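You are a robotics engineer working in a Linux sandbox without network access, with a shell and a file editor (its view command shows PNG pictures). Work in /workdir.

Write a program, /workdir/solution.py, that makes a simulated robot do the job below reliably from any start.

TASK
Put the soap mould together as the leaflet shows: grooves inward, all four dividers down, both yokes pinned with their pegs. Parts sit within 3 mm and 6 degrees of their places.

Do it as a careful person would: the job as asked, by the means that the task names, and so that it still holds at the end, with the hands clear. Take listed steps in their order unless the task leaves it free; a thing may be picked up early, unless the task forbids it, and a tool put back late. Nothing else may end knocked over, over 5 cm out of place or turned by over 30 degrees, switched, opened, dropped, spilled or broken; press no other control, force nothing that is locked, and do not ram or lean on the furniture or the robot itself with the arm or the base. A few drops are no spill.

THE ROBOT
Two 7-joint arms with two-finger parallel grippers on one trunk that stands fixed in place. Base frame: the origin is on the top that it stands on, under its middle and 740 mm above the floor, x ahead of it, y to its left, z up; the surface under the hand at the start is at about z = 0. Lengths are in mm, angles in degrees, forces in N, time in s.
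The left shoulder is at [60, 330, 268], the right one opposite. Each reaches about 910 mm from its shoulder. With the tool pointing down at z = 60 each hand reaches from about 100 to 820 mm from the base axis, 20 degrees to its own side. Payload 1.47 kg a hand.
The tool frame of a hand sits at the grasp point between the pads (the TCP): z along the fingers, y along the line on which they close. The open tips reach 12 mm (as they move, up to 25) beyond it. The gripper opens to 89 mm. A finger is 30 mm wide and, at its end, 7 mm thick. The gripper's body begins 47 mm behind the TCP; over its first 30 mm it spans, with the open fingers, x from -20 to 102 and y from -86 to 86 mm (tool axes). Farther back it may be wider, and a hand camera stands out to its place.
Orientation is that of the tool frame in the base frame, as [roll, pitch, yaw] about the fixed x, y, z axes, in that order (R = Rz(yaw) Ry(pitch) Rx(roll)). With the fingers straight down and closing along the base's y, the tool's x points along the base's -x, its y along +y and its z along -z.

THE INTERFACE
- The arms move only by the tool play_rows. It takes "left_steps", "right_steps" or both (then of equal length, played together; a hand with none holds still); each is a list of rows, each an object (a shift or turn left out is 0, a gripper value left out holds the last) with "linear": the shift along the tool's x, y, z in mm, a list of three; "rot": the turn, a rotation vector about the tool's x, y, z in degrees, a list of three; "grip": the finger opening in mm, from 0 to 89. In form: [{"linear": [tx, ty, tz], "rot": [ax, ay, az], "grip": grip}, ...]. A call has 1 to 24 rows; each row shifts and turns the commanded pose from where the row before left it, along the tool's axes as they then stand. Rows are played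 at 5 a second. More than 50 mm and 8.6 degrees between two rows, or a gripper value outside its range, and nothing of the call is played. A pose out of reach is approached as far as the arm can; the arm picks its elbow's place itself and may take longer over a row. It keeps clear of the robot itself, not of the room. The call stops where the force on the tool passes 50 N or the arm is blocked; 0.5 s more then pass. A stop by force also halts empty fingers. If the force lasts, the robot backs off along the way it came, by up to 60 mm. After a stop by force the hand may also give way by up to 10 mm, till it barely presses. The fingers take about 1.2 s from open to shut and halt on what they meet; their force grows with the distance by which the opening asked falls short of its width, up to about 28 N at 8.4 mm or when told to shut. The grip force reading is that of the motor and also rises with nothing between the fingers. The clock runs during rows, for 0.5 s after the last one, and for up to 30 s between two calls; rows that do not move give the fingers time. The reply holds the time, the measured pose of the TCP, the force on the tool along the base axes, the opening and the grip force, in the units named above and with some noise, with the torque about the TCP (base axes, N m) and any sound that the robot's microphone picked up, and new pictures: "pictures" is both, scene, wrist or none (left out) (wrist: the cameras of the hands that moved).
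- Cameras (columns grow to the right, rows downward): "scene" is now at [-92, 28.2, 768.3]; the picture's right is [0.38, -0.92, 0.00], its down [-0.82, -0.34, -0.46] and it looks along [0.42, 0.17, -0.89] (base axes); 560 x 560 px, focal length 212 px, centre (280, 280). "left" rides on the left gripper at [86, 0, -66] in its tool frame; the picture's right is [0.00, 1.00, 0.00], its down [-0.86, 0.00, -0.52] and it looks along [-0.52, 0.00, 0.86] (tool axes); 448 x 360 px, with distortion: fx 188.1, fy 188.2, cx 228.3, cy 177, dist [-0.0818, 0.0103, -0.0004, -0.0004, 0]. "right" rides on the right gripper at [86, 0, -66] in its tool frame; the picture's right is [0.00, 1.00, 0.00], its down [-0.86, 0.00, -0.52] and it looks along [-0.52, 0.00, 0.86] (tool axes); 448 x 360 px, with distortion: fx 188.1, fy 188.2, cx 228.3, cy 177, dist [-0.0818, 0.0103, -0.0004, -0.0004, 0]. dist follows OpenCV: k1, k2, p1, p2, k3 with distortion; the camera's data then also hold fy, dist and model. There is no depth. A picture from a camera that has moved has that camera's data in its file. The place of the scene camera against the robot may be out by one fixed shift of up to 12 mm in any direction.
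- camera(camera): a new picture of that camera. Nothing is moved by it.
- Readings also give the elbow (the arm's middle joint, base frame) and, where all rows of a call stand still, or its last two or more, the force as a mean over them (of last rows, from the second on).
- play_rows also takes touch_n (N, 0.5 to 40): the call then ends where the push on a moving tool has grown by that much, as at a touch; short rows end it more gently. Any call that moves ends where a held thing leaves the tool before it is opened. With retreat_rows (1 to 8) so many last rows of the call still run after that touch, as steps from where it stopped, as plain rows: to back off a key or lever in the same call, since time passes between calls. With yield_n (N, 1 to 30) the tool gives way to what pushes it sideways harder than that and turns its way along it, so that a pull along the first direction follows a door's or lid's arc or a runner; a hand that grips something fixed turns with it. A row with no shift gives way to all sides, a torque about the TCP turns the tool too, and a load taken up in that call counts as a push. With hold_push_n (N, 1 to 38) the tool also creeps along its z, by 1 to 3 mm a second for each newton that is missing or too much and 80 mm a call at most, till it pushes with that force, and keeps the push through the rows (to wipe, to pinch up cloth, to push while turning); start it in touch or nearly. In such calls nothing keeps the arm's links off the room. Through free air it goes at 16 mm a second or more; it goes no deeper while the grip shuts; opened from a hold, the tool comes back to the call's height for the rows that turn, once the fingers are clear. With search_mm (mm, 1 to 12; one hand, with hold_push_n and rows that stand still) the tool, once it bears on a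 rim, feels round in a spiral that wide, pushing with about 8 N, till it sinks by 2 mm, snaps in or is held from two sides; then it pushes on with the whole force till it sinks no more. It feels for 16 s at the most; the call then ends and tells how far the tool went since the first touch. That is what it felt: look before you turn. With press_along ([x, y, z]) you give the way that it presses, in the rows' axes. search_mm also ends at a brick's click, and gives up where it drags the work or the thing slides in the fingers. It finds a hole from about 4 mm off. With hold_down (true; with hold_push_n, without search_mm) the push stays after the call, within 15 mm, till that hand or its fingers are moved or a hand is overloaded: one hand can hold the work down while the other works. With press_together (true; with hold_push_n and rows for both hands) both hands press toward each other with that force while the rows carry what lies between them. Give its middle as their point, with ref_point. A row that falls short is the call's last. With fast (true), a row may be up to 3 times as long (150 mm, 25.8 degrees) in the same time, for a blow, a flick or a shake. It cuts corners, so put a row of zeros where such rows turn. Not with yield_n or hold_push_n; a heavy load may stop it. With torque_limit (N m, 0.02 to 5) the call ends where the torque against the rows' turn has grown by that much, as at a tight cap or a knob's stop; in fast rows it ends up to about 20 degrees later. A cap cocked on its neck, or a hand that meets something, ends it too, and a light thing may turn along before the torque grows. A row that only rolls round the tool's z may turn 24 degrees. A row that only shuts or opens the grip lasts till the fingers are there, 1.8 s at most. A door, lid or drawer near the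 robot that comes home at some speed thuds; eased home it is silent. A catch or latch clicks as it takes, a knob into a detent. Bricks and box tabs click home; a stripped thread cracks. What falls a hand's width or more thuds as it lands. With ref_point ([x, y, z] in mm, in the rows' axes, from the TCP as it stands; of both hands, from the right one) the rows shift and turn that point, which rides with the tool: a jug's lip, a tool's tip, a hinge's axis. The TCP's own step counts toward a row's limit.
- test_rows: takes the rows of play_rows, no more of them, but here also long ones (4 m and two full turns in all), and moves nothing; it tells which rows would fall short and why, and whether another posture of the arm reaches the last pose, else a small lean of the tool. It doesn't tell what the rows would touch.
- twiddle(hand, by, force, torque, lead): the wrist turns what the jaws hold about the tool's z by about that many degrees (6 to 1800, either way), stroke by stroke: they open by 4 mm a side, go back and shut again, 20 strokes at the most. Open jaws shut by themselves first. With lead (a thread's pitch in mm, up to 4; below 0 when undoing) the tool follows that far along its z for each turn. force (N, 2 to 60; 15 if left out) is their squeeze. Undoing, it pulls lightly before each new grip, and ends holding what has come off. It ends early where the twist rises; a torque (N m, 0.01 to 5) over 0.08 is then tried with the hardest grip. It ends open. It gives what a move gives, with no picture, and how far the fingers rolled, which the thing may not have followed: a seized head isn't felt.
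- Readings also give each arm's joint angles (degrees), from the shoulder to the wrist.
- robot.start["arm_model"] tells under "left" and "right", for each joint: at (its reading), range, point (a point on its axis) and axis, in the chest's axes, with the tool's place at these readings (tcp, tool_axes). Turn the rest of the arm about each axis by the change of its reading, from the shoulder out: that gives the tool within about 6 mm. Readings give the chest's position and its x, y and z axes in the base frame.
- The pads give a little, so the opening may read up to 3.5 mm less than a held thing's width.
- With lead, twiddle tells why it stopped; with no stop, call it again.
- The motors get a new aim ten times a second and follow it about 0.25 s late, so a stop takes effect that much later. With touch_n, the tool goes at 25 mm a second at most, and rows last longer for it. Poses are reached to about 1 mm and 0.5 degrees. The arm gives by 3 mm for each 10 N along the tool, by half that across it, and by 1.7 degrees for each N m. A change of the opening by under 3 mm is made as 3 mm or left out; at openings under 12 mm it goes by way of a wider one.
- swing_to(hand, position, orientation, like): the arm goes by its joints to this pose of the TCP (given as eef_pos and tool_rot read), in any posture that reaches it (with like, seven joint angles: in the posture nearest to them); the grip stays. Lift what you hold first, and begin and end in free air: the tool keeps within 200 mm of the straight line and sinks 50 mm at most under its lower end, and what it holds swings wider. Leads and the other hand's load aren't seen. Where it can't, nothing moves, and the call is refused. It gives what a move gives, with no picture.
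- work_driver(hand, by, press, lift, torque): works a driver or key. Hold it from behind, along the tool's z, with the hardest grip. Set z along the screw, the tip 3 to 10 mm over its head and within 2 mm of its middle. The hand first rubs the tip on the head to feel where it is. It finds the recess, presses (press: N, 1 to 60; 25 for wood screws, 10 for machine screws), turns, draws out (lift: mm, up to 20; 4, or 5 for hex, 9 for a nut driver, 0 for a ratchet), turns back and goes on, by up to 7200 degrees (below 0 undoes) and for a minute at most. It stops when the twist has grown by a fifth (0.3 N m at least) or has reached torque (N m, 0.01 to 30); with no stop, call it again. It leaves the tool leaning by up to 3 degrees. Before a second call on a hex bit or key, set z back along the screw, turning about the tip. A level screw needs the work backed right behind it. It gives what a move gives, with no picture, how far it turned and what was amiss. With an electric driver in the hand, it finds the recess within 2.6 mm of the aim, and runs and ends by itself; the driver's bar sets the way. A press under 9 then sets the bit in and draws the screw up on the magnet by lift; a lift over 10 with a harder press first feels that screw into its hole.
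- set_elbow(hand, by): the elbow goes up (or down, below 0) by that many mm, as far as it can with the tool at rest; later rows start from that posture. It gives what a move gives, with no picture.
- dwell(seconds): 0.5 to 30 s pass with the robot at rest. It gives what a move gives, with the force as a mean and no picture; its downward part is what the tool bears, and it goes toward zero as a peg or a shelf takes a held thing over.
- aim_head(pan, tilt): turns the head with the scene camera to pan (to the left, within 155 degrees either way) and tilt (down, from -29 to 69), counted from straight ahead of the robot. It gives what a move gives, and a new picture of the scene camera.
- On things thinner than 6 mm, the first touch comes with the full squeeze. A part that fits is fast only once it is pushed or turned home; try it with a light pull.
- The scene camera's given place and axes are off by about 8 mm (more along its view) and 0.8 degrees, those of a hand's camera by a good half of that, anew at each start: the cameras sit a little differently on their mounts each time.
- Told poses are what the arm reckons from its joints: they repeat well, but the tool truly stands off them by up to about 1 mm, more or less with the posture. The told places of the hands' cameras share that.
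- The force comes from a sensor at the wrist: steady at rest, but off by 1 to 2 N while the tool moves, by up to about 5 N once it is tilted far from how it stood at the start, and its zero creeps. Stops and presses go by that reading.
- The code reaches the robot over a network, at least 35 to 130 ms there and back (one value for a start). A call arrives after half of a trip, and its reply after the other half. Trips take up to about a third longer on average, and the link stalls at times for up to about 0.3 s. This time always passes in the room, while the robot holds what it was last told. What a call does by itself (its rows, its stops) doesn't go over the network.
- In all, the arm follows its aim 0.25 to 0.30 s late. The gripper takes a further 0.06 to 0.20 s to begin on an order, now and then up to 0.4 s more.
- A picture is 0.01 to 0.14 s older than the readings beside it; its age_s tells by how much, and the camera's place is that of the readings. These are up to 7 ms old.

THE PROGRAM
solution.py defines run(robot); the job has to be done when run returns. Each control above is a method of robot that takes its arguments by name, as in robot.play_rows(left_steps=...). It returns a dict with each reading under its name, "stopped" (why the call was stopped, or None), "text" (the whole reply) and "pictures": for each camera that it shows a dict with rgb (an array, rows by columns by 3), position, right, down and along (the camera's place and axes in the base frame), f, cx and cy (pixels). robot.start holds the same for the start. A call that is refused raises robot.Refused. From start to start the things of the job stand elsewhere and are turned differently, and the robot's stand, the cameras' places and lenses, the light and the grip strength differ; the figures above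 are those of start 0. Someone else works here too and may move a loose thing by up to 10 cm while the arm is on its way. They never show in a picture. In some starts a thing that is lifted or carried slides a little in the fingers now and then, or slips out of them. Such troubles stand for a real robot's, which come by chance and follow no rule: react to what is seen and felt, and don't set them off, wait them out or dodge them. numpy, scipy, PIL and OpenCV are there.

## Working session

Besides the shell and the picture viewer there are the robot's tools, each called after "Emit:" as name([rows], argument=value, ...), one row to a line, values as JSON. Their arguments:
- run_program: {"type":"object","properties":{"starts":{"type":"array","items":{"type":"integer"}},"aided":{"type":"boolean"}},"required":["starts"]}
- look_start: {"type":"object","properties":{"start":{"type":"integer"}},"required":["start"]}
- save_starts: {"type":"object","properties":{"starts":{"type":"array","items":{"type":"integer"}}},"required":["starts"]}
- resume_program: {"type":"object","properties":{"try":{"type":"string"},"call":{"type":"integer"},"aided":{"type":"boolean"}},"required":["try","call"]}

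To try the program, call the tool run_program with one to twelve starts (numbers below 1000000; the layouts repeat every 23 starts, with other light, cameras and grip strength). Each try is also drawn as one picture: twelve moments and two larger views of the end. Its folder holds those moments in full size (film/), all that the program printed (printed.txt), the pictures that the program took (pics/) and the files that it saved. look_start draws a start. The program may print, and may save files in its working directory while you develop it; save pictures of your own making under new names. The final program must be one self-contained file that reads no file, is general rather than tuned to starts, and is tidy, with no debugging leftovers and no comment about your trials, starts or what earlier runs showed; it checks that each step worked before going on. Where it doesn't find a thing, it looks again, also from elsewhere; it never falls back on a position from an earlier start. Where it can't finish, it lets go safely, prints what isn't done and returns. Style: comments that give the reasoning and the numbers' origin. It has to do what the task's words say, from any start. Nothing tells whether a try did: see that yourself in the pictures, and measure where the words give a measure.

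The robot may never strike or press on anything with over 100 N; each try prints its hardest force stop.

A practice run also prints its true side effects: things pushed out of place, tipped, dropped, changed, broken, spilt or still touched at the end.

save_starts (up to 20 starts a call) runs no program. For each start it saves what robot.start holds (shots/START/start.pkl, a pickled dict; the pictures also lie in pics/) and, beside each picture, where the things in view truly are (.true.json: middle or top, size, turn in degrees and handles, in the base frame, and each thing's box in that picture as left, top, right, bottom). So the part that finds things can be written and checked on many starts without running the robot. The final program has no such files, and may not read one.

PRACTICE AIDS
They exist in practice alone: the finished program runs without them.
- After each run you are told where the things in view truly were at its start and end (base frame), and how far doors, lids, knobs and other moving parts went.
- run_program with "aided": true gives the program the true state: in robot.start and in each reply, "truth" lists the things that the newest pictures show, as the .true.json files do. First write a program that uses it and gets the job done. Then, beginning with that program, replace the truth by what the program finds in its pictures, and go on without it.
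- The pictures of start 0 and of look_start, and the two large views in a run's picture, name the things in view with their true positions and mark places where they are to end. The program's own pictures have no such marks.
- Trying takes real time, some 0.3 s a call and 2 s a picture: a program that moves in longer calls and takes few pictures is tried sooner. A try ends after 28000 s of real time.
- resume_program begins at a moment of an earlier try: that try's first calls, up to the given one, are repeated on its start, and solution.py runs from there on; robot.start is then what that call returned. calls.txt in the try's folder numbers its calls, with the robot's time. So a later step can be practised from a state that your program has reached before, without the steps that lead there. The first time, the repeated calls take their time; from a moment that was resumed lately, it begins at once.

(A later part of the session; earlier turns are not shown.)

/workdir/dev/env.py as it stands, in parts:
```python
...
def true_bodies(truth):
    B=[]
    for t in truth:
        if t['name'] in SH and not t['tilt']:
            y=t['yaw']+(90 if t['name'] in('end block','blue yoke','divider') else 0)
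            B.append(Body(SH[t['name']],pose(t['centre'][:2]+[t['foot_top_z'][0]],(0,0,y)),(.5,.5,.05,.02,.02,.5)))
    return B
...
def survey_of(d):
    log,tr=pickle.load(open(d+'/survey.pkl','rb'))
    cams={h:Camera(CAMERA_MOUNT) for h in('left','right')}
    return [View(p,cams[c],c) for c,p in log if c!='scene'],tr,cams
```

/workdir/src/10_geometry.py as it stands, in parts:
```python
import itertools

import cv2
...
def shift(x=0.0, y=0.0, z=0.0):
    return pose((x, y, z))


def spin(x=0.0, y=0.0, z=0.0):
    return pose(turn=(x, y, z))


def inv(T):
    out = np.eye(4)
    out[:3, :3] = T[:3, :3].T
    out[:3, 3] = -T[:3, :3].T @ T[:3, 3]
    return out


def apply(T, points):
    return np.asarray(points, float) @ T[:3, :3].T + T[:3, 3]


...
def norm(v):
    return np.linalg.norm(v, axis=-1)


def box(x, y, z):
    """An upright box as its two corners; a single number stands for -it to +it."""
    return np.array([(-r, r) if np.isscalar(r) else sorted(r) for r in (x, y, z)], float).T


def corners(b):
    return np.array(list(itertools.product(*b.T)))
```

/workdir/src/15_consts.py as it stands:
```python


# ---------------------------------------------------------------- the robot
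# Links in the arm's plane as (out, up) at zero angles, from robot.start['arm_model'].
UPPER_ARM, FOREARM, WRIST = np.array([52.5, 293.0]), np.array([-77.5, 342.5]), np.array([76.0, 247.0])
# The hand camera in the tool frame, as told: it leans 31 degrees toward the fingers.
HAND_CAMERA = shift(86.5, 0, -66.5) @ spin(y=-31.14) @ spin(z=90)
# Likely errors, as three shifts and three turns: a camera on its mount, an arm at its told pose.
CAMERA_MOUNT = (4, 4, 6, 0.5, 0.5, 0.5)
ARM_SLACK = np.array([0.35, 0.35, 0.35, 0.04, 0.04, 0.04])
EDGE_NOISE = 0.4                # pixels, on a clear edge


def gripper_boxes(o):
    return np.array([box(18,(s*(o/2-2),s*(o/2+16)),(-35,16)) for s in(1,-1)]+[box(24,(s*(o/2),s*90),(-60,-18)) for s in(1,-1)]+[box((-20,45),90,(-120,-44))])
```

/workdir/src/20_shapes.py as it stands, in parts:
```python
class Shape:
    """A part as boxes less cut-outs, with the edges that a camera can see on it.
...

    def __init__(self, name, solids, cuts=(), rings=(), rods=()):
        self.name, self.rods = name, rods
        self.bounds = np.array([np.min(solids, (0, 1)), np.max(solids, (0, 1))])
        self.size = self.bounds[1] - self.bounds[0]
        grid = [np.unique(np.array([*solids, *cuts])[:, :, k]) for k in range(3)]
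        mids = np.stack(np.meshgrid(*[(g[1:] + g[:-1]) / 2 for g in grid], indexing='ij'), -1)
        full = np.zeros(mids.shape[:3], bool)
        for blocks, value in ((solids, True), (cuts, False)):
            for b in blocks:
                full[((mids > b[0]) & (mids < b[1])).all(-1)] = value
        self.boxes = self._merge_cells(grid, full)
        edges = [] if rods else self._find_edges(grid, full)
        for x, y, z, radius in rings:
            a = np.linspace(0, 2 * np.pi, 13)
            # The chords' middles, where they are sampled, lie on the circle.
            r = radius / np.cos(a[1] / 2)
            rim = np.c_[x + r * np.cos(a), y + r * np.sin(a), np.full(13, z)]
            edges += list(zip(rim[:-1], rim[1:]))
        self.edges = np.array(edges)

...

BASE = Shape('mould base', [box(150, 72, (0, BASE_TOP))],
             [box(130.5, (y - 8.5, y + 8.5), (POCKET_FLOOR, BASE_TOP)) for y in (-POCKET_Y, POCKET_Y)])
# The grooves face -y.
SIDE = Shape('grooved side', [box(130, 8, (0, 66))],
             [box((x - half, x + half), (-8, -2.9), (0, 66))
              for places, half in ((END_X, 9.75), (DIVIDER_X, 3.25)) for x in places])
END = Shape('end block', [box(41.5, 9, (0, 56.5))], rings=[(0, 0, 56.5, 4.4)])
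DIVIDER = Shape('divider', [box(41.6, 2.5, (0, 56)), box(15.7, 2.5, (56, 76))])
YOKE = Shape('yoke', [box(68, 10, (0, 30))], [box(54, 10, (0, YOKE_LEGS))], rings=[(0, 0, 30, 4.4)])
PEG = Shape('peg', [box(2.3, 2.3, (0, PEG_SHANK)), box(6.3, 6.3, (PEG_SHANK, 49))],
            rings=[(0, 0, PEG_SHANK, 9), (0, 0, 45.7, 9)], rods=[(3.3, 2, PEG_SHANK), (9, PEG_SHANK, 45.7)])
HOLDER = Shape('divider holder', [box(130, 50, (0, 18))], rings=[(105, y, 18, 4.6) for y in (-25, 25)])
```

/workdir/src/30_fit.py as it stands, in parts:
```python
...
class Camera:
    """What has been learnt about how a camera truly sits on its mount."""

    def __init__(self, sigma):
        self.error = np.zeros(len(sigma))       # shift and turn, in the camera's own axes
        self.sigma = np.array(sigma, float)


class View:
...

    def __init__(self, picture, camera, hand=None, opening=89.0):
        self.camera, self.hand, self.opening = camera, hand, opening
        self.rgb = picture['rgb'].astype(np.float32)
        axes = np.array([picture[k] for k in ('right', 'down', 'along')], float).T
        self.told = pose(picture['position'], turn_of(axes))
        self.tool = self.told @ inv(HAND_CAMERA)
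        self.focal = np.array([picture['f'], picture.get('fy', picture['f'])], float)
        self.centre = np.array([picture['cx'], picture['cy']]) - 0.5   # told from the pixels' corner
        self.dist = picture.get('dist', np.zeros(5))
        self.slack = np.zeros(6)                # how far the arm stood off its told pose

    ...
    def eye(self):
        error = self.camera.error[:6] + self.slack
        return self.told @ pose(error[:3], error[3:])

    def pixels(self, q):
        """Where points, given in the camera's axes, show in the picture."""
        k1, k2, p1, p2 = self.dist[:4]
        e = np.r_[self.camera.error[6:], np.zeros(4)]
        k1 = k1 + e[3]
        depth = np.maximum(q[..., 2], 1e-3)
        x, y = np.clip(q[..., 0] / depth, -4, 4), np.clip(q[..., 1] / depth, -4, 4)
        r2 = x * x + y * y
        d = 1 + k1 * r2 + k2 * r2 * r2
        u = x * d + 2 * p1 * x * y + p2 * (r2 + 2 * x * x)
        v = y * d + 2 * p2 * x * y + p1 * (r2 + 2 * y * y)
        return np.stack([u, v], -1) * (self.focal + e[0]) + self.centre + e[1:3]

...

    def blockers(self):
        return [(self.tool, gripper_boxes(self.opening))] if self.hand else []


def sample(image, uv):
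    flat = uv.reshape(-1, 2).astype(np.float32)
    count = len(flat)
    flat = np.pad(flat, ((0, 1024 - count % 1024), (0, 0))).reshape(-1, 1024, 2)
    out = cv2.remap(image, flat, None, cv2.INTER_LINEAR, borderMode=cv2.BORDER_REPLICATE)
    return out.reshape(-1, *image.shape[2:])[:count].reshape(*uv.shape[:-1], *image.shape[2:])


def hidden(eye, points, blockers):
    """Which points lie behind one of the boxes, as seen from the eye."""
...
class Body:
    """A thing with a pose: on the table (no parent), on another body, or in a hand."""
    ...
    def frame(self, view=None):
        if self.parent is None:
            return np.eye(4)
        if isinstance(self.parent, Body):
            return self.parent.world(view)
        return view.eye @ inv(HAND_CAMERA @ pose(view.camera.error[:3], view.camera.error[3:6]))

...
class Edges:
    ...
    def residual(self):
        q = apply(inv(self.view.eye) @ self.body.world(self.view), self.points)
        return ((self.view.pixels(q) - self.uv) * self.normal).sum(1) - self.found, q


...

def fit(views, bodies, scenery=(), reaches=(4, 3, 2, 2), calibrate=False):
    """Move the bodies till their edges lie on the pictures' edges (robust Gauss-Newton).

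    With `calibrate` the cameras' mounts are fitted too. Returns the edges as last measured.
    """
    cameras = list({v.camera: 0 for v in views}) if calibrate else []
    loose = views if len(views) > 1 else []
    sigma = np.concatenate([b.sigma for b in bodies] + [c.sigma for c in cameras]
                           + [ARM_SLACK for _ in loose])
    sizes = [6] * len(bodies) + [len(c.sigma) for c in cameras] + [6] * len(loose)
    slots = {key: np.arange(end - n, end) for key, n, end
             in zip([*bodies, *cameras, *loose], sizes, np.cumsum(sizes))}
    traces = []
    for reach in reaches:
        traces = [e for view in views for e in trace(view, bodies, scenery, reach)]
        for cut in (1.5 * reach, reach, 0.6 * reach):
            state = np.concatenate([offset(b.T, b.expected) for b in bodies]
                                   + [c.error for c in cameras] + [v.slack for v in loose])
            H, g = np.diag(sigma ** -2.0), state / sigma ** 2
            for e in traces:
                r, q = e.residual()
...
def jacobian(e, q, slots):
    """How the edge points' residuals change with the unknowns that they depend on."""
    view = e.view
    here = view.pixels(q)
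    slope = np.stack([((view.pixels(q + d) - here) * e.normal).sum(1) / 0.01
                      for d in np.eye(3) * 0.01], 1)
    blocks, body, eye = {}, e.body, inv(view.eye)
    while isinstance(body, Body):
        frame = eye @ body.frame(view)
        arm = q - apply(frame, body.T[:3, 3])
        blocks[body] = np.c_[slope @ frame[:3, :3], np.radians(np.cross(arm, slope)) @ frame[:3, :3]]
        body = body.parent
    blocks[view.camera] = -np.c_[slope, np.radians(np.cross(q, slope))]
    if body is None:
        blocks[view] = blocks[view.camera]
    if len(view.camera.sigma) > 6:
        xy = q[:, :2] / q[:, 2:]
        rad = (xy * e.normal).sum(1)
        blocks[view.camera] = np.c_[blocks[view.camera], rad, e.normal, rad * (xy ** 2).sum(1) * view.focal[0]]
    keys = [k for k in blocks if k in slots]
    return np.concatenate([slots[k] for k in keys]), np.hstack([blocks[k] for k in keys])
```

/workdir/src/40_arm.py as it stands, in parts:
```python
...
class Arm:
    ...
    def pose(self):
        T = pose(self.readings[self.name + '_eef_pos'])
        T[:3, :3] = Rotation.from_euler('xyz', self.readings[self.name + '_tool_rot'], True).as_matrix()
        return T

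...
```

View /workdir/dev/a.png

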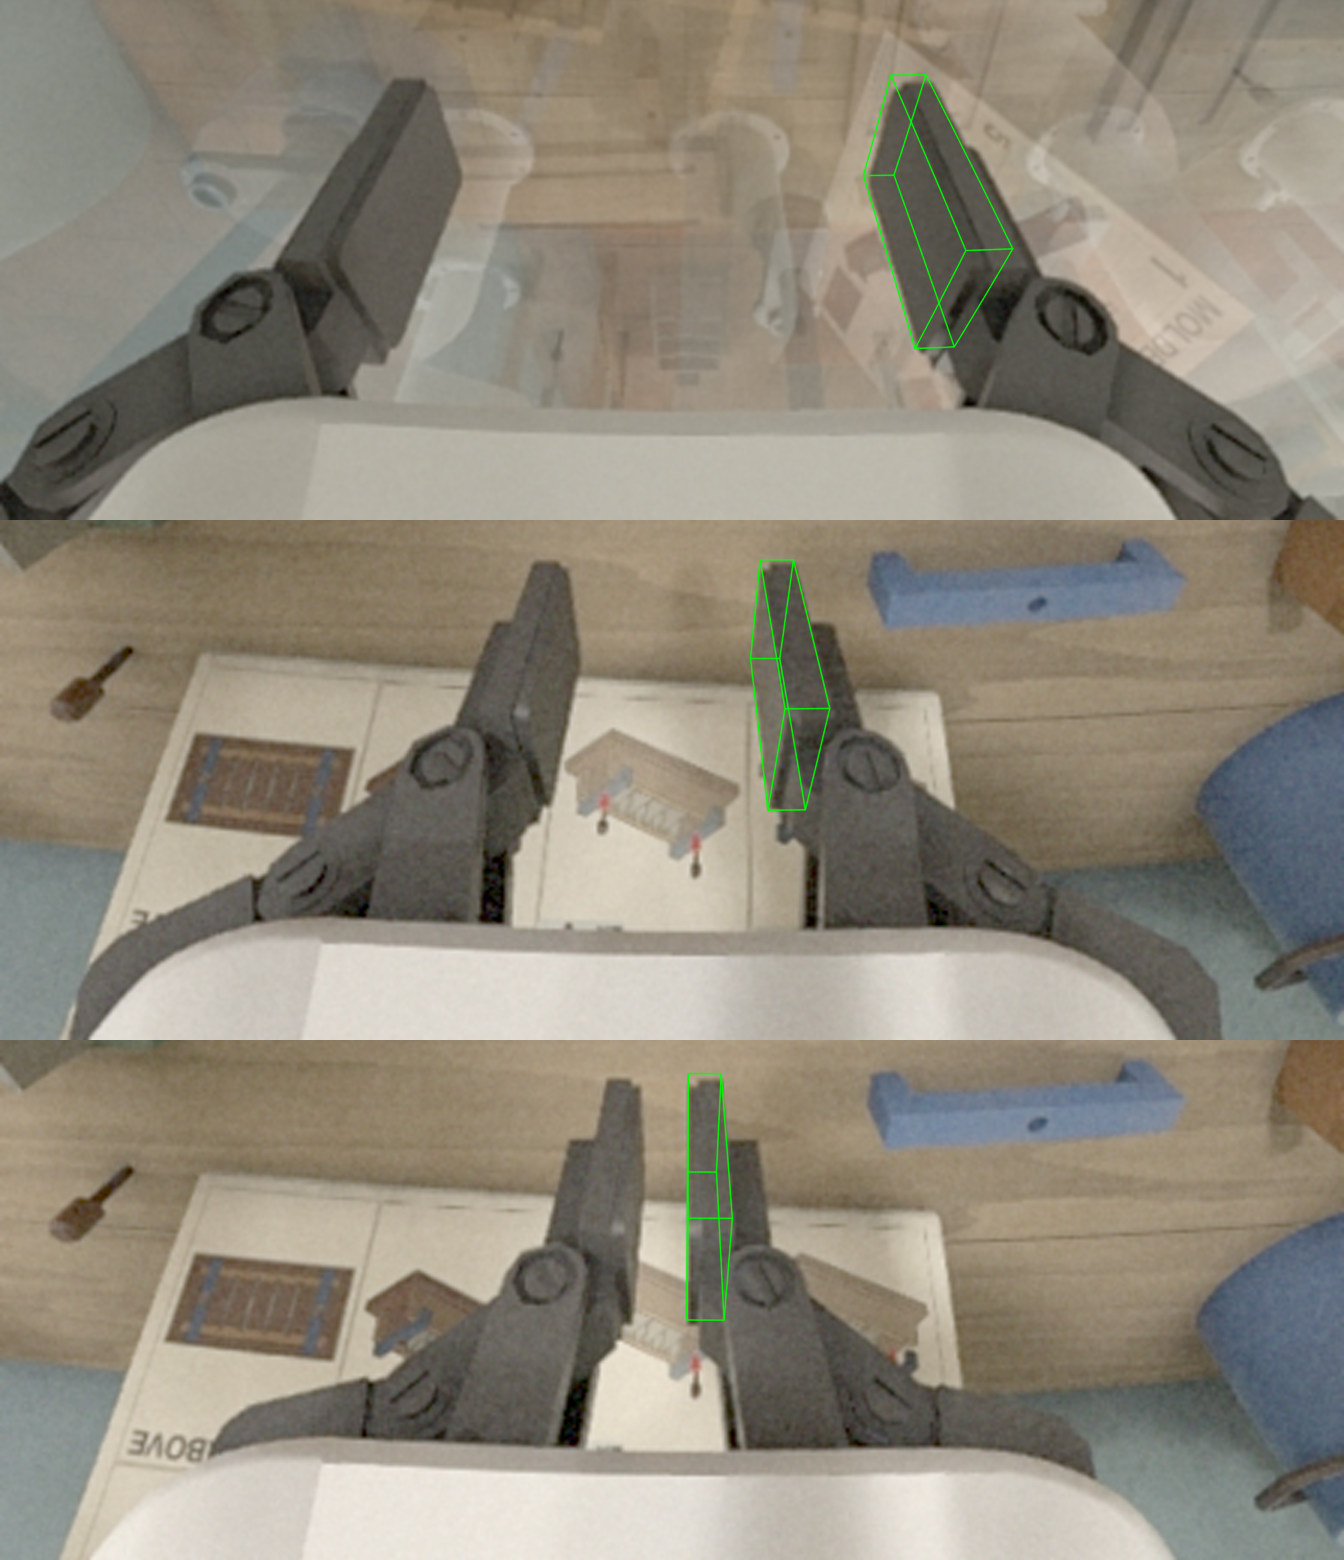

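```bash
cd /workdir; python3 - <<'E'
import re
p='src/15_consts.py';s=open(p).read()
s=s[:s.index('def gripper_boxes')]
s=s.replace("CAMERA_MOUNT = (4, 4, 6, 0.5, 0.5, 0.5)","CAMERA_MOUNT = np.array([4, 4, 8, 0.35, 0.35, 0.35])")
s+='''def tip_reach(opening):
    """How far the finger tips stand beyond the TCP: they come forward on an arc as they shut."""
    return np.interp(opening, (0, 20, 40, 60, 75, 89), (25, 24.8, 23.3, 20, 16.5, 12))


def gripper_boxes(opening):
    """The hand in the tool frame, as its camera shows it: tips, fingers, links, body."""
    tip, half = tip_reach(opening), opening / 2
    pieces = [(15, half, half + 7, tip - 17, tip), (15, half, half + 12, tip - 37, tip - 15),
              (18, half + 2, half + 22, tip - 50, tip - 35), (18, half + 2, half + 42, -50, tip - 45)]
    return np.array([box(x, (s * y0, s * y1), (z0, z1)) for x, y0, y1, z0, z1 in pieces for s in (1, -1)]
                    + [box((-20, 45), 86, (-120, -47))])
'''
open(p,'w').write(s)
p='src/30_fit.py';s=open(p).read()
s=s.replace('''    def __init__(self, sigma):
        self.error = np.zeros(len(sigma))       # shift and turn, in the camera's own axes
        self.sigma = np.array(sigma, float)
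''','''    def __init__(self):
        self.error = np.zeros(6)                # shift and turn, in the camera's own axes
        self.table_hue = np.zeros(2)
''')
s=s.replace("def __init__(self, picture, camera, hand=None, opening=89.0):","def __init__(self, picture, camera, hand, opening=89.0):")
s=s.replace("self.camera.error[:6] + self.slack","self.camera.error + self.slack")
s=s.replace('''        e = np.r_[self.camera.error[6:], np.zeros(4)]
        k1 = k1 + e[3]
''','')
s=s.replace("* (self.focal + e[0]) + self.centre + e[1:3]","* self.focal + self.centre")
s=s.replace("        return [(self.tool, gripper_boxes(self.opening))] if self.hand else []","        fat = gripper_boxes(self.opening) + np.array([[-1.2], [1.2]])\n        return [(self.tool, fat)]")
s=s.replace("[c.sigma for c in cameras]","[CAMERA_MOUNT for _ in cameras]")
s=s.replace('''    sizes = [6] * len(bodies) + [len(c.sigma) for c in cameras] + [6] * len(loose)
    slots = {key: np.arange(end - n, end) for key, n, end
             in zip([*bodies, *cameras, *loose], sizes, np.cumsum(sizes))}
''','''    slots = {key: 6 * k + np.arange(6) for k, key in enumerate([*bodies, *cameras, *loose])}
''')
a=s.index("    if len(view.camera.sigma) > 6");b=s.index("    keys = [k for k in blocks")
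s=s[:a]+s[b:]
s=s.replace("view.camera.error[3:6]","view.camera.error[3:]")
s=s.replace("self.dist = picture.get('dist', np.zeros(5))","self.dist = picture['dist']").replace("np.array([picture['f'], picture.get('fy', picture['f'])], float)","np.array([picture['f'], picture['fy']])")
s=s.replace('''    def blockers(self):''','''    def shows(self, points):
        """The points' pixels, and which of them are in the picture and not behind the hand."""
        q = apply(inv(self.eye), points)
        uv = self.pixels(q)
        ok = self.inside(uv) & (q[..., 2] > 15)
        return uv, ok & (sample(self.hand_mask, uv) == 0)

    def outline(self, T, boxes, grow):
        """The pixels that the boxes cover."""
        mask = np.zeros(self.rgb.shape[:2], np.uint8)
        blend = np.linspace(0, 1, 7)[:, None, None, None]
        for b in boxes:
            q = apply(inv(self.eye) @ T, corners(b))
            q = (q[:, None] * blend + q * (1 - blend)).reshape(-1, 3)
            q = q[q[:, 2] > 0.4 * norm(q[:, :2])]
            if len(q) > 2:
                cv2.fillConvexPoly(mask, cv2.convexHull(np.rint(self.pixels(q)).astype(np.int32)), 255)
        return cv2.dilate(mask, np.ones((2 * grow + 1, 2 * grow + 1), np.uint8))

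    @functools.cached_property
    def hand_mask(self):
        return self.outline(self.tool, gripper_boxes(self.opening), 4)

    @functools.cached_property
    def hue(self):
        """Red against green and green against blue, which shade leaves much the same."""
        log = np.log(cv2.GaussianBlur(self.rgb, (0, 0), 1.0) + 3)
        return log[..., :2] - log[..., 1:]

    @functools.cached_property
    def colours(self):
        """How much each pixel looks like each material, judged against the table's hue."""
        a, b = np.moveaxis(self.hue - self.camera.table_hue, -1, 0).astype(np.float32)
        red = ramp(a - 0.42 * b, 0.04, 0.10)
        return {'red': red,
                'ochre': ramp(a, 0.05, 0.11) * ramp(b, 0.06, 0.16) * (1 - red),
                'green': ramp(-a, 0.10, 0.18) * ramp(b - a, 0.0, 0.08),
                'blue': ramp(-b, 0.36, 0.48),
                'table': ramp(np.abs(a - 0.3 * b), 0.06, 0.03) * ramp(np.abs(b - 0.05), 0.2, 0.13)}

    def blockers(self):''')
s=s.replace('''def sample(image, uv):''','''def ramp(value, zero, one):
    return np.clip((value - zero) / (one - zero), 0, 1)


def sample(image, uv):''')
open(p,'w').write(s)
p='src/10_geometry.py';s=open(p).read();s=s.replace("import itertools\n","import functools\nimport itertools\n");open(p,'w').write(s)
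p='src/40_arm.py';s=open(p).read();s=s.replace("Camera(CAMERA_MOUNT)","Camera()");open(p,'w').write(s)
p='dev/env.py';s=open(p).read();s=s.replace("Camera(CAMERA_MOUNT)","Camera()");open(p,'w').write(s)
p='src/20_shapes.py';s=open(p).read()
s=s.replace("def __init__(self, name, solids,","def __init__(self, name, colour, solids,").replace("self.name, self.rods = name, rods","self.name, self.colour, self.rods = name, colour, rods")
for n,c in(('mould base','red'),('grooved side','ochre'),('end block','red'),('divider','green'),('yoke','blue'),('peg','red'),('divider holder','green')):
    s=s.replace(f"Shape('{n}', ",f"Shape('{n}', '{c}', ")
open(p,'w').write(s)
E
cat > src/35_find.py <<'E'


# ---------------------------------------------------------------- finding things
ON_TABLE = (8, 8, 0.1, 0.03, 0.03, 8)           # a thing that rests there can only slide and turn
IN_HOLDER = (0.5, 0.5, 0.1, 0.7, 0.1, 0.5)
CELL = 3.0                                      # mm; a little more than a survey picture's pixel


def first_calibration(views):
    """Place a camera roughly by its own open fingers, and learn the table's hue in it."""
    camera = views[0].camera
    grey = cv2.GaussianBlur(np.mean([v.rgb for v in views], (0, 3)), (0, 0), 1.0)
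    half, tip, t = views[0].opening / 2, tip_reach(views[0].opening), np.linspace(0.15, 0.85, 6)[:, None]
    # The finger's edges that stand against the background, each with the way into the finger.
    rims = [((15, half + 1, tip), (15, half + 7, tip), (-1, 0, -1)),
            ((15, half, tip), (-15, half, tip), (0, 1, -1)),
            ((-15, half, tip), (-15, half, tip - 30), (1, 1, 0)),
            ((15, half + 7, tip), (15, half + 7, tip - 15), (-1, -1, 0))]
    pairs = np.array([[(a + t * np.subtract(b, a) + k * np.array(inward)) * (1, s, 1)
                       for a, b, inward in rims for s in (1, -1)] for k in (0.8, -0.8)])
    q = apply(inv(HAND_CAMERA), pairs.reshape(2, -1, 3))
    across = np.arange(-14, 14.1)
    shifts = np.array(list(itertools.product(across, across, 2 * across)))
    inner, outer = (sample(np.log(grey + 5), views[0].pixels(side - shifts[:, None])) for side in q)
    camera.error[:3] = shifts[np.minimum(outer - inner, 0.6).mean(1).argmax()]
    # Between the arms and before the leaflet, most of what shows is bare table.
    spots = np.array(list(itertools.product(range(130, 480, 10), range(-370, 500, 10), [0])))
    camera.table_hue = np.median(np.concatenate(
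        [sample(v.hue, uv[ok]) for v in views for uv, ok in [v.shows(spots)]]), 0)


class Chart:
    """A region of the table, on which the pictures are laid over one another."""

    def __init__(self, views, low, high, cell=CELL):
        self.views, self.cell = views, cell
        self.xy = np.stack(np.meshgrid(*(np.arange(a, b, cell) for a, b in zip(low, high)), indexing='ij'), -1)

    def share(self, colour, height, known=()):
        """How much each cell has that colour at that height, leaving out what known things cover."""
        points = np.concatenate([self.xy, np.full_like(self.xy[..., :1], height)], -1)
        total, weight = np.zeros((2, *self.xy.shape[:2]), np.float32)
        for view in self.views:
            uv, ok = view.shows(points)
            covered = np.zeros(view.rgb.shape[:2], np.uint8)
            for body in known:
                covered |= view.outline(body.world(view), body.shape.boxes, 2)
            w = (ok & (sample(covered, uv) == 0)) * (400 / norm(points - view.eye[:3, 3])) ** 2
            total += w * sample(view.colours[colour], uv)
            weight += w
        return total / (weight + 0.05)

    def table(self):
        """The table's outline: the hull of the largest patch of its colour."""
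        wood = ndimage.binary_opening(self.share('table', 0) > 0.5, iterations=3)
        labels = ndimage.label(wood)[0]
        largest = labels == np.bincount(labels[wood]).argmax()
        return cv2.convexHull(self.xy[largest].astype(np.float32))[:, 0]

    def candidates(self, shape, rest, known, count):
        """The likeliest poses for a shape lying as in `rest`: its colour inside, another around."""
        extent = apply(rest, corners(shape.bounds))
        low, high = extent.min(0), extent.max(0)
        half, middle = (high - low)[:2] / 2, (high + low) / 2
        share = self.share(shape.colour, middle[2] + (high - low)[2] * 0.15, known)
        span = int((norm(half) + 30) / self.cell)
        grid = np.stack(np.meshgrid(*[np.arange(-span, span + 1) * self.cell] * 2, indexing='ij'), -1)
        yaws = np.arange(0, 180, np.clip(400 / half.max(), 3, 30))
        scores = []
        for yaw in yaws:
            beyond = (np.abs(grid @ spin(z=yaw)[:2, :2]) - half).max(-1)
            inside, around = ramp(beyond, 1, -2), ramp(np.abs(beyond - 13), 9, 6)
            kernel = inside / inside.sum() - around / around.sum()
            scores.append(cv2.filter2D(share, -1, kernel.astype(np.float32), borderType=cv2.BORDER_CONSTANT))
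        best, turn = np.max(scores, 0), np.argmax(scores, 0)
        found = []
        while len(found) < count and best.max() > 0.15:
            cell = np.unravel_index(best.argmax(), best.shape)
            found.append(pose((*self.xy[cell], 0), (0, 0, yaws[turn[cell]])) @ shift(*-middle[:2]) @ rest)
            best[norm(self.xy - self.xy[cell]) < max(20, half.max() / 2)] = 0
        return found


def agreement(traces):
    """The share of the edges' length along which the pictures do have an edge."""
    hit = total = 0.0
    for e in traces:
        weight = e.apart * np.minimum(e.length, 6)
        hit += (weight * ramp(e.strength, 0.08, 0.25) * ramp(np.abs(e.residual()[0]), 1.0, 0.5)).sum()
        total += weight.sum()
    return hit / (total + 10)


def likeness(views, body, scenery):
    """How much the pictures have the body's colour where they should show it."""
    grid = np.array(list(itertools.product((0.15, 0.5, 0.85), repeat=3)))
    boxes = body.shape.boxes
    points = (boxes[:, :1] + grid * (boxes[:, 1:] - boxes[:, :1])).reshape(-1, 3)
    volume = np.repeat(np.prod(boxes[:, 1] - boxes[:, 0], 1), len(grid))
    hit = total = 0.0
    for view in views:
        world = apply(body.world(view), points)
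        uv, ok = view.shows(world)
        ok &= ~hidden(view.eye[:3, 3], world, [(b.world(view), b.shape.boxes) for b in scenery if b is not body])
        weight = ok * volume / volume.sum() * (400 / norm(world - view.eye[:3, 3])) ** 2
        hit += (weight * sample(view.colours[body.shape.colour], uv)).sum()
        total += weight.sum()
    return hit / (total + 0.02)


def settle(views, body, scenery, reaches=(3, 2)):
    """Fit one body, leaving the views as they are, and say from 0 to 1 how well it matches."""
    traces = fit(views, [body], scenery, reaches, steady=True)
    return agreement(traces) * likeness(views, body, scenery)
E
python3 - <<'E'
p='/workdir/src/30_fit.py';s=open(p).read()
s=s.replace("reaches=(4, 3, 2, 2), calibrate=False):","reaches=(4, 3, 2, 2), calibrate=False, steady=False):").replace("loose = views if len(views) > 1 else []","loose = [] if steady or len(views) == 1 else views")
open(p,'w').write(s)
E
cd dev; cat > det.py <<'E'
from env import *
LY=shift(z=9)@spin(y=84)@shift(z=-38)
for d in sorted(glob.glob('../runs/00[78]_start*')):
    t0=time.time()
    V,tr,cams=survey_of(d);B=true_bodies(tr)
    for h in cams: first_calibration([v for v in V if v.hand==h])
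    e0=[c.error.copy() for c in cams.values()]
    tab=Chart(V,(-200,-1100),(900,1300),8).table()
    lo,hi=tab.min(0),tab.max(0)
    ch=Chart(V,lo,hi);known=[];out=[]
    for sh,n in((BASE,1),(HOLDER,1),(SIDE,2),(YOKE,2),(END,2),(PEG,2)):
        c=[]
        for T in ch.candidates(sh,np.eye(4),known,n+3):
            b=Body(sh,T,ON_TABLE);s=settle(V,b,known);c.append((s,b))
        c.sort(key=lambda x:-x[0])
        err=lambda b:min([norm(b.T[:3,3]-t.T[:3,3]) for t in B if t.shape is sh])
        out.append(sh.name[:4]+' '+' '.join('%.2f/%.0f'%(s,err(b)) for s,b in c[:n+1]))
        known+=[b for s,b in c[:n]]
        if sh is HOLDER: known+=[b for b in B if b.shape is DIVIDER]
    fit(V,known,reaches=(3,2,2),calibrate=True)
    print(d[-8:],lo,hi,[t['centre'][1] for t in tr if t['name']=='soap pot'],*[(c.error-e)[:3].round(1) for c,e in zip(cams.values(),e0)],np.std([v.slack[:3] for v in V]).round(2),'%.1fs'%(time.time()-t0))
    print('    ',' | '.join(out))
E
python3 det.py
```

```text
_start12 [ -72. -404.] [ 760. 1020.] [] [ 0.5  0.1 -5.4] [-0.3 -0.7 -3.1] 0.13 4.9s
     moul 0.55/2 0.28/80 | divi 0.54/2 0.31/68 | groo 0.56/2 0.37/4 0.35/70 | yoke 0.74/1 0.68/0 0.38/29 | end  0.69/0 0.54/1 0.30/367 | peg 0.47/3 0.34/1 0.26/100
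_start17 [ -72. -908.] [760. 524.] [290.0] [-0.4  1.  -2.8] [ 0.2  0.5 -2.3] 0.17 4.8s
     moul 0.53/2 0.26/77 | divi 0.57/1 0.31/72 | groo 0.53/1 0.45/0 0.26/69 | yoke 0.74/2 0.69/2 0.29/30 | end  0.72/2 0.57/2 0.32/23 | peg 0.66/2 0.58/2 0.33/146
8_start0 [ -72. -500.] [760. 924.] [690.0] [-0.1  0.7 -3.3] [ 0.6  0.7 -2.4] 0.16 4.6s
     moul 0.71/1 0.35/79 | divi 0.50/2 0.24/70 | groo 0.66/1 0.36/1 0.28/67 | yoke 0.71/1 0.64/1 0.38/34 | end  0.72/2 0.61/1 0.40/19 | peg 0.56/2 0.50/1 0.18/578
8_start1 [ -72. -756.] [760. 668.] [440.0] [ 0.2 -0.7 -1.6] [-0.8  0.4 -1.3] 0.12 4.2s
     moul 0.49/1 0.20/77 | divi 0.35/1 0.26/65 | groo 0.38/2 0.23/71 0.22/3 | yoke 0.53/1 0.47/1 0.19/36 | end  0.53/2 0.42/2 0.12/915 | peg 0.46/2 0.41/2 0.29/105
_start10 [ -80. -804.] [752. 620.] [390.0] [ 1.1  0.4 -3.2] [ 0.5  0.8 -3.4] 0.28 4.7s
     moul 0.65/2 0.30/78 | divi 0.60/1 0.32/64 | groo 0.48/3 0.44/5 0.27/75 | yoke 0.67/2 0.62/1 0.26/35 | end  0.66/3 0.55/2 0.08/965 | peg 0.53/1 0.49/4 0.14/231
8_start2 [ -72. -708.] [760. 724.] [490.0] [-1.1  0.9 -2.2] [ 0.5 -0.2 -3.3] 0.18 4.4s
     moul 0.63/3 0.30/74 | divi 0.55/2 0.27/67 | groo 0.35/2 0.32/1 0.22/71 | yoke 0.49/5 0.46/3 0.20/40 | end  0.44/1 0.31/4 0.25/839 | peg 0.61/2 0.52/2 0.18/339
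_start20 [ -80. -332.] [616. 724.] [490.0] [ 0.2  1.3 -2.4] [-0.5  2.7 -2.5] 0.26 3.9s
     moul 0.41/3 0.20/77 | divi 0.44/3 0.27/70 | groo 0.47/2 0.30/71 0.21/131 | yoke 0.58/1 0.48/1 0.25/38 | end  0.58/2 0.51/1 0.12/500 | peg 0.27/629 0.26/374 0.25/403
8_start3 [ -72. -604.] [760. 820.] [590.0] [ 0.1  0.9 -2.8] [ 0.9  1.  -2.7] 0.16 4.6s
     moul 0.67/1 0.35/75 | divi 0.62/2 0.27/70 | groo 0.63/3 0.41/1 0.24/63 | yoke 0.65/1 0.62/1 0.27/32 | end  0.65/1 0.62/2 0.29/18 | peg 0.60/2 0.20/753 0.20/340
8_start4 [ -72. -708.] [760. 724.] [490.0] [ 0.1 -0.5 -3.8] [ 0.4  1.7 -1. ] 0.17 4.9s
     moul 0.51/4 0.29/71 | divi 0.46/2 0.21/69 | groo 0.42/1 0.33/0 0.22/71 | yoke 0.46/1 0.42/2 0.26/33 | end  0.59/3 0.48/0 0.27/648 | peg 0.54/3 0.50/2 0.25/353
8_start5 [ -72. -404.] [760. 292.] [] [ 0.4  1.4 -3.9] [-0.4  1.8 -4. ] 0.16 3.6s
     moul 0.16/25 0.12/79 | divi 0.55/2 0.24/70 | groo 0.42/1 0.23/68 0.23/68 | yoke  | end  0.07/785 0.06/765 0.05/750 | peg 0.47/3 0.43/2 0.12/366
8_start6 [ -72. -724.] [760. 716.] [490.0] [ 2.2  1.5 -2.6] [-0.5  0.2 -2.3] 0.23 4.4s
     moul 0.32/4 0.20/74 | divi 0.43/4 0.22/65 | groo 0.35/4 0.33/2 0.24/66 | yoke 0.45/3 0.37/2 0.22/35 | end  0.37/1 0.25/11 0.22/17 | peg 0.37/3 0.18/5 0.08/657
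8_start7 [ -72. -604.] [760. 828.] [590.0] [-0.4  0.8 -1.9] [ 0.5  1.4 -1.1] 0.21 5.1s
     moul 0.65/2 0.31/73 | divi 0.59/2 0.27/67 | groo 0.37/2 0.29/1 0.15/69 | yoke 0.84/1 0.70/2 0.35/32 | end  0.58/1 0.52/1 0.15/858 | peg 0.33/1 0.30/3 0.12/654
8_start8 [ -72. -604.] [768. 820.] [590.0] [ 0.8  1.8 -3.7] [ 0.6  1.4 -2.4] 0.22 5.0s
     moul 0.75/1 0.39/74 | divi 0.53/1 0.21/67 | groo 0.60/2 0.33/1 0.17/64 | yoke 0.86/3 0.83/1 0.32/33 | end  0.80/1 0.76/1 0.25/898 | peg 0.54/1 0.43/1 0.11/651
8_start9 [ -72. -804.] [760. 628.] [390.0] [ 0.2 -0.1 -1.3] [ 1.   0.3 -4.4] 0.19 4.8s
     moul 0.62/2 0.30/75 | divi 0.60/1 0.30/67 | groo 0.37/6 0.18/71 0.12/69 | yoke 0.48/6 0.48/9 0.27/28 | end  0.44/4 0.36/3 0.15/872 | peg 0.65/2 0.50/1 0.20/247
```

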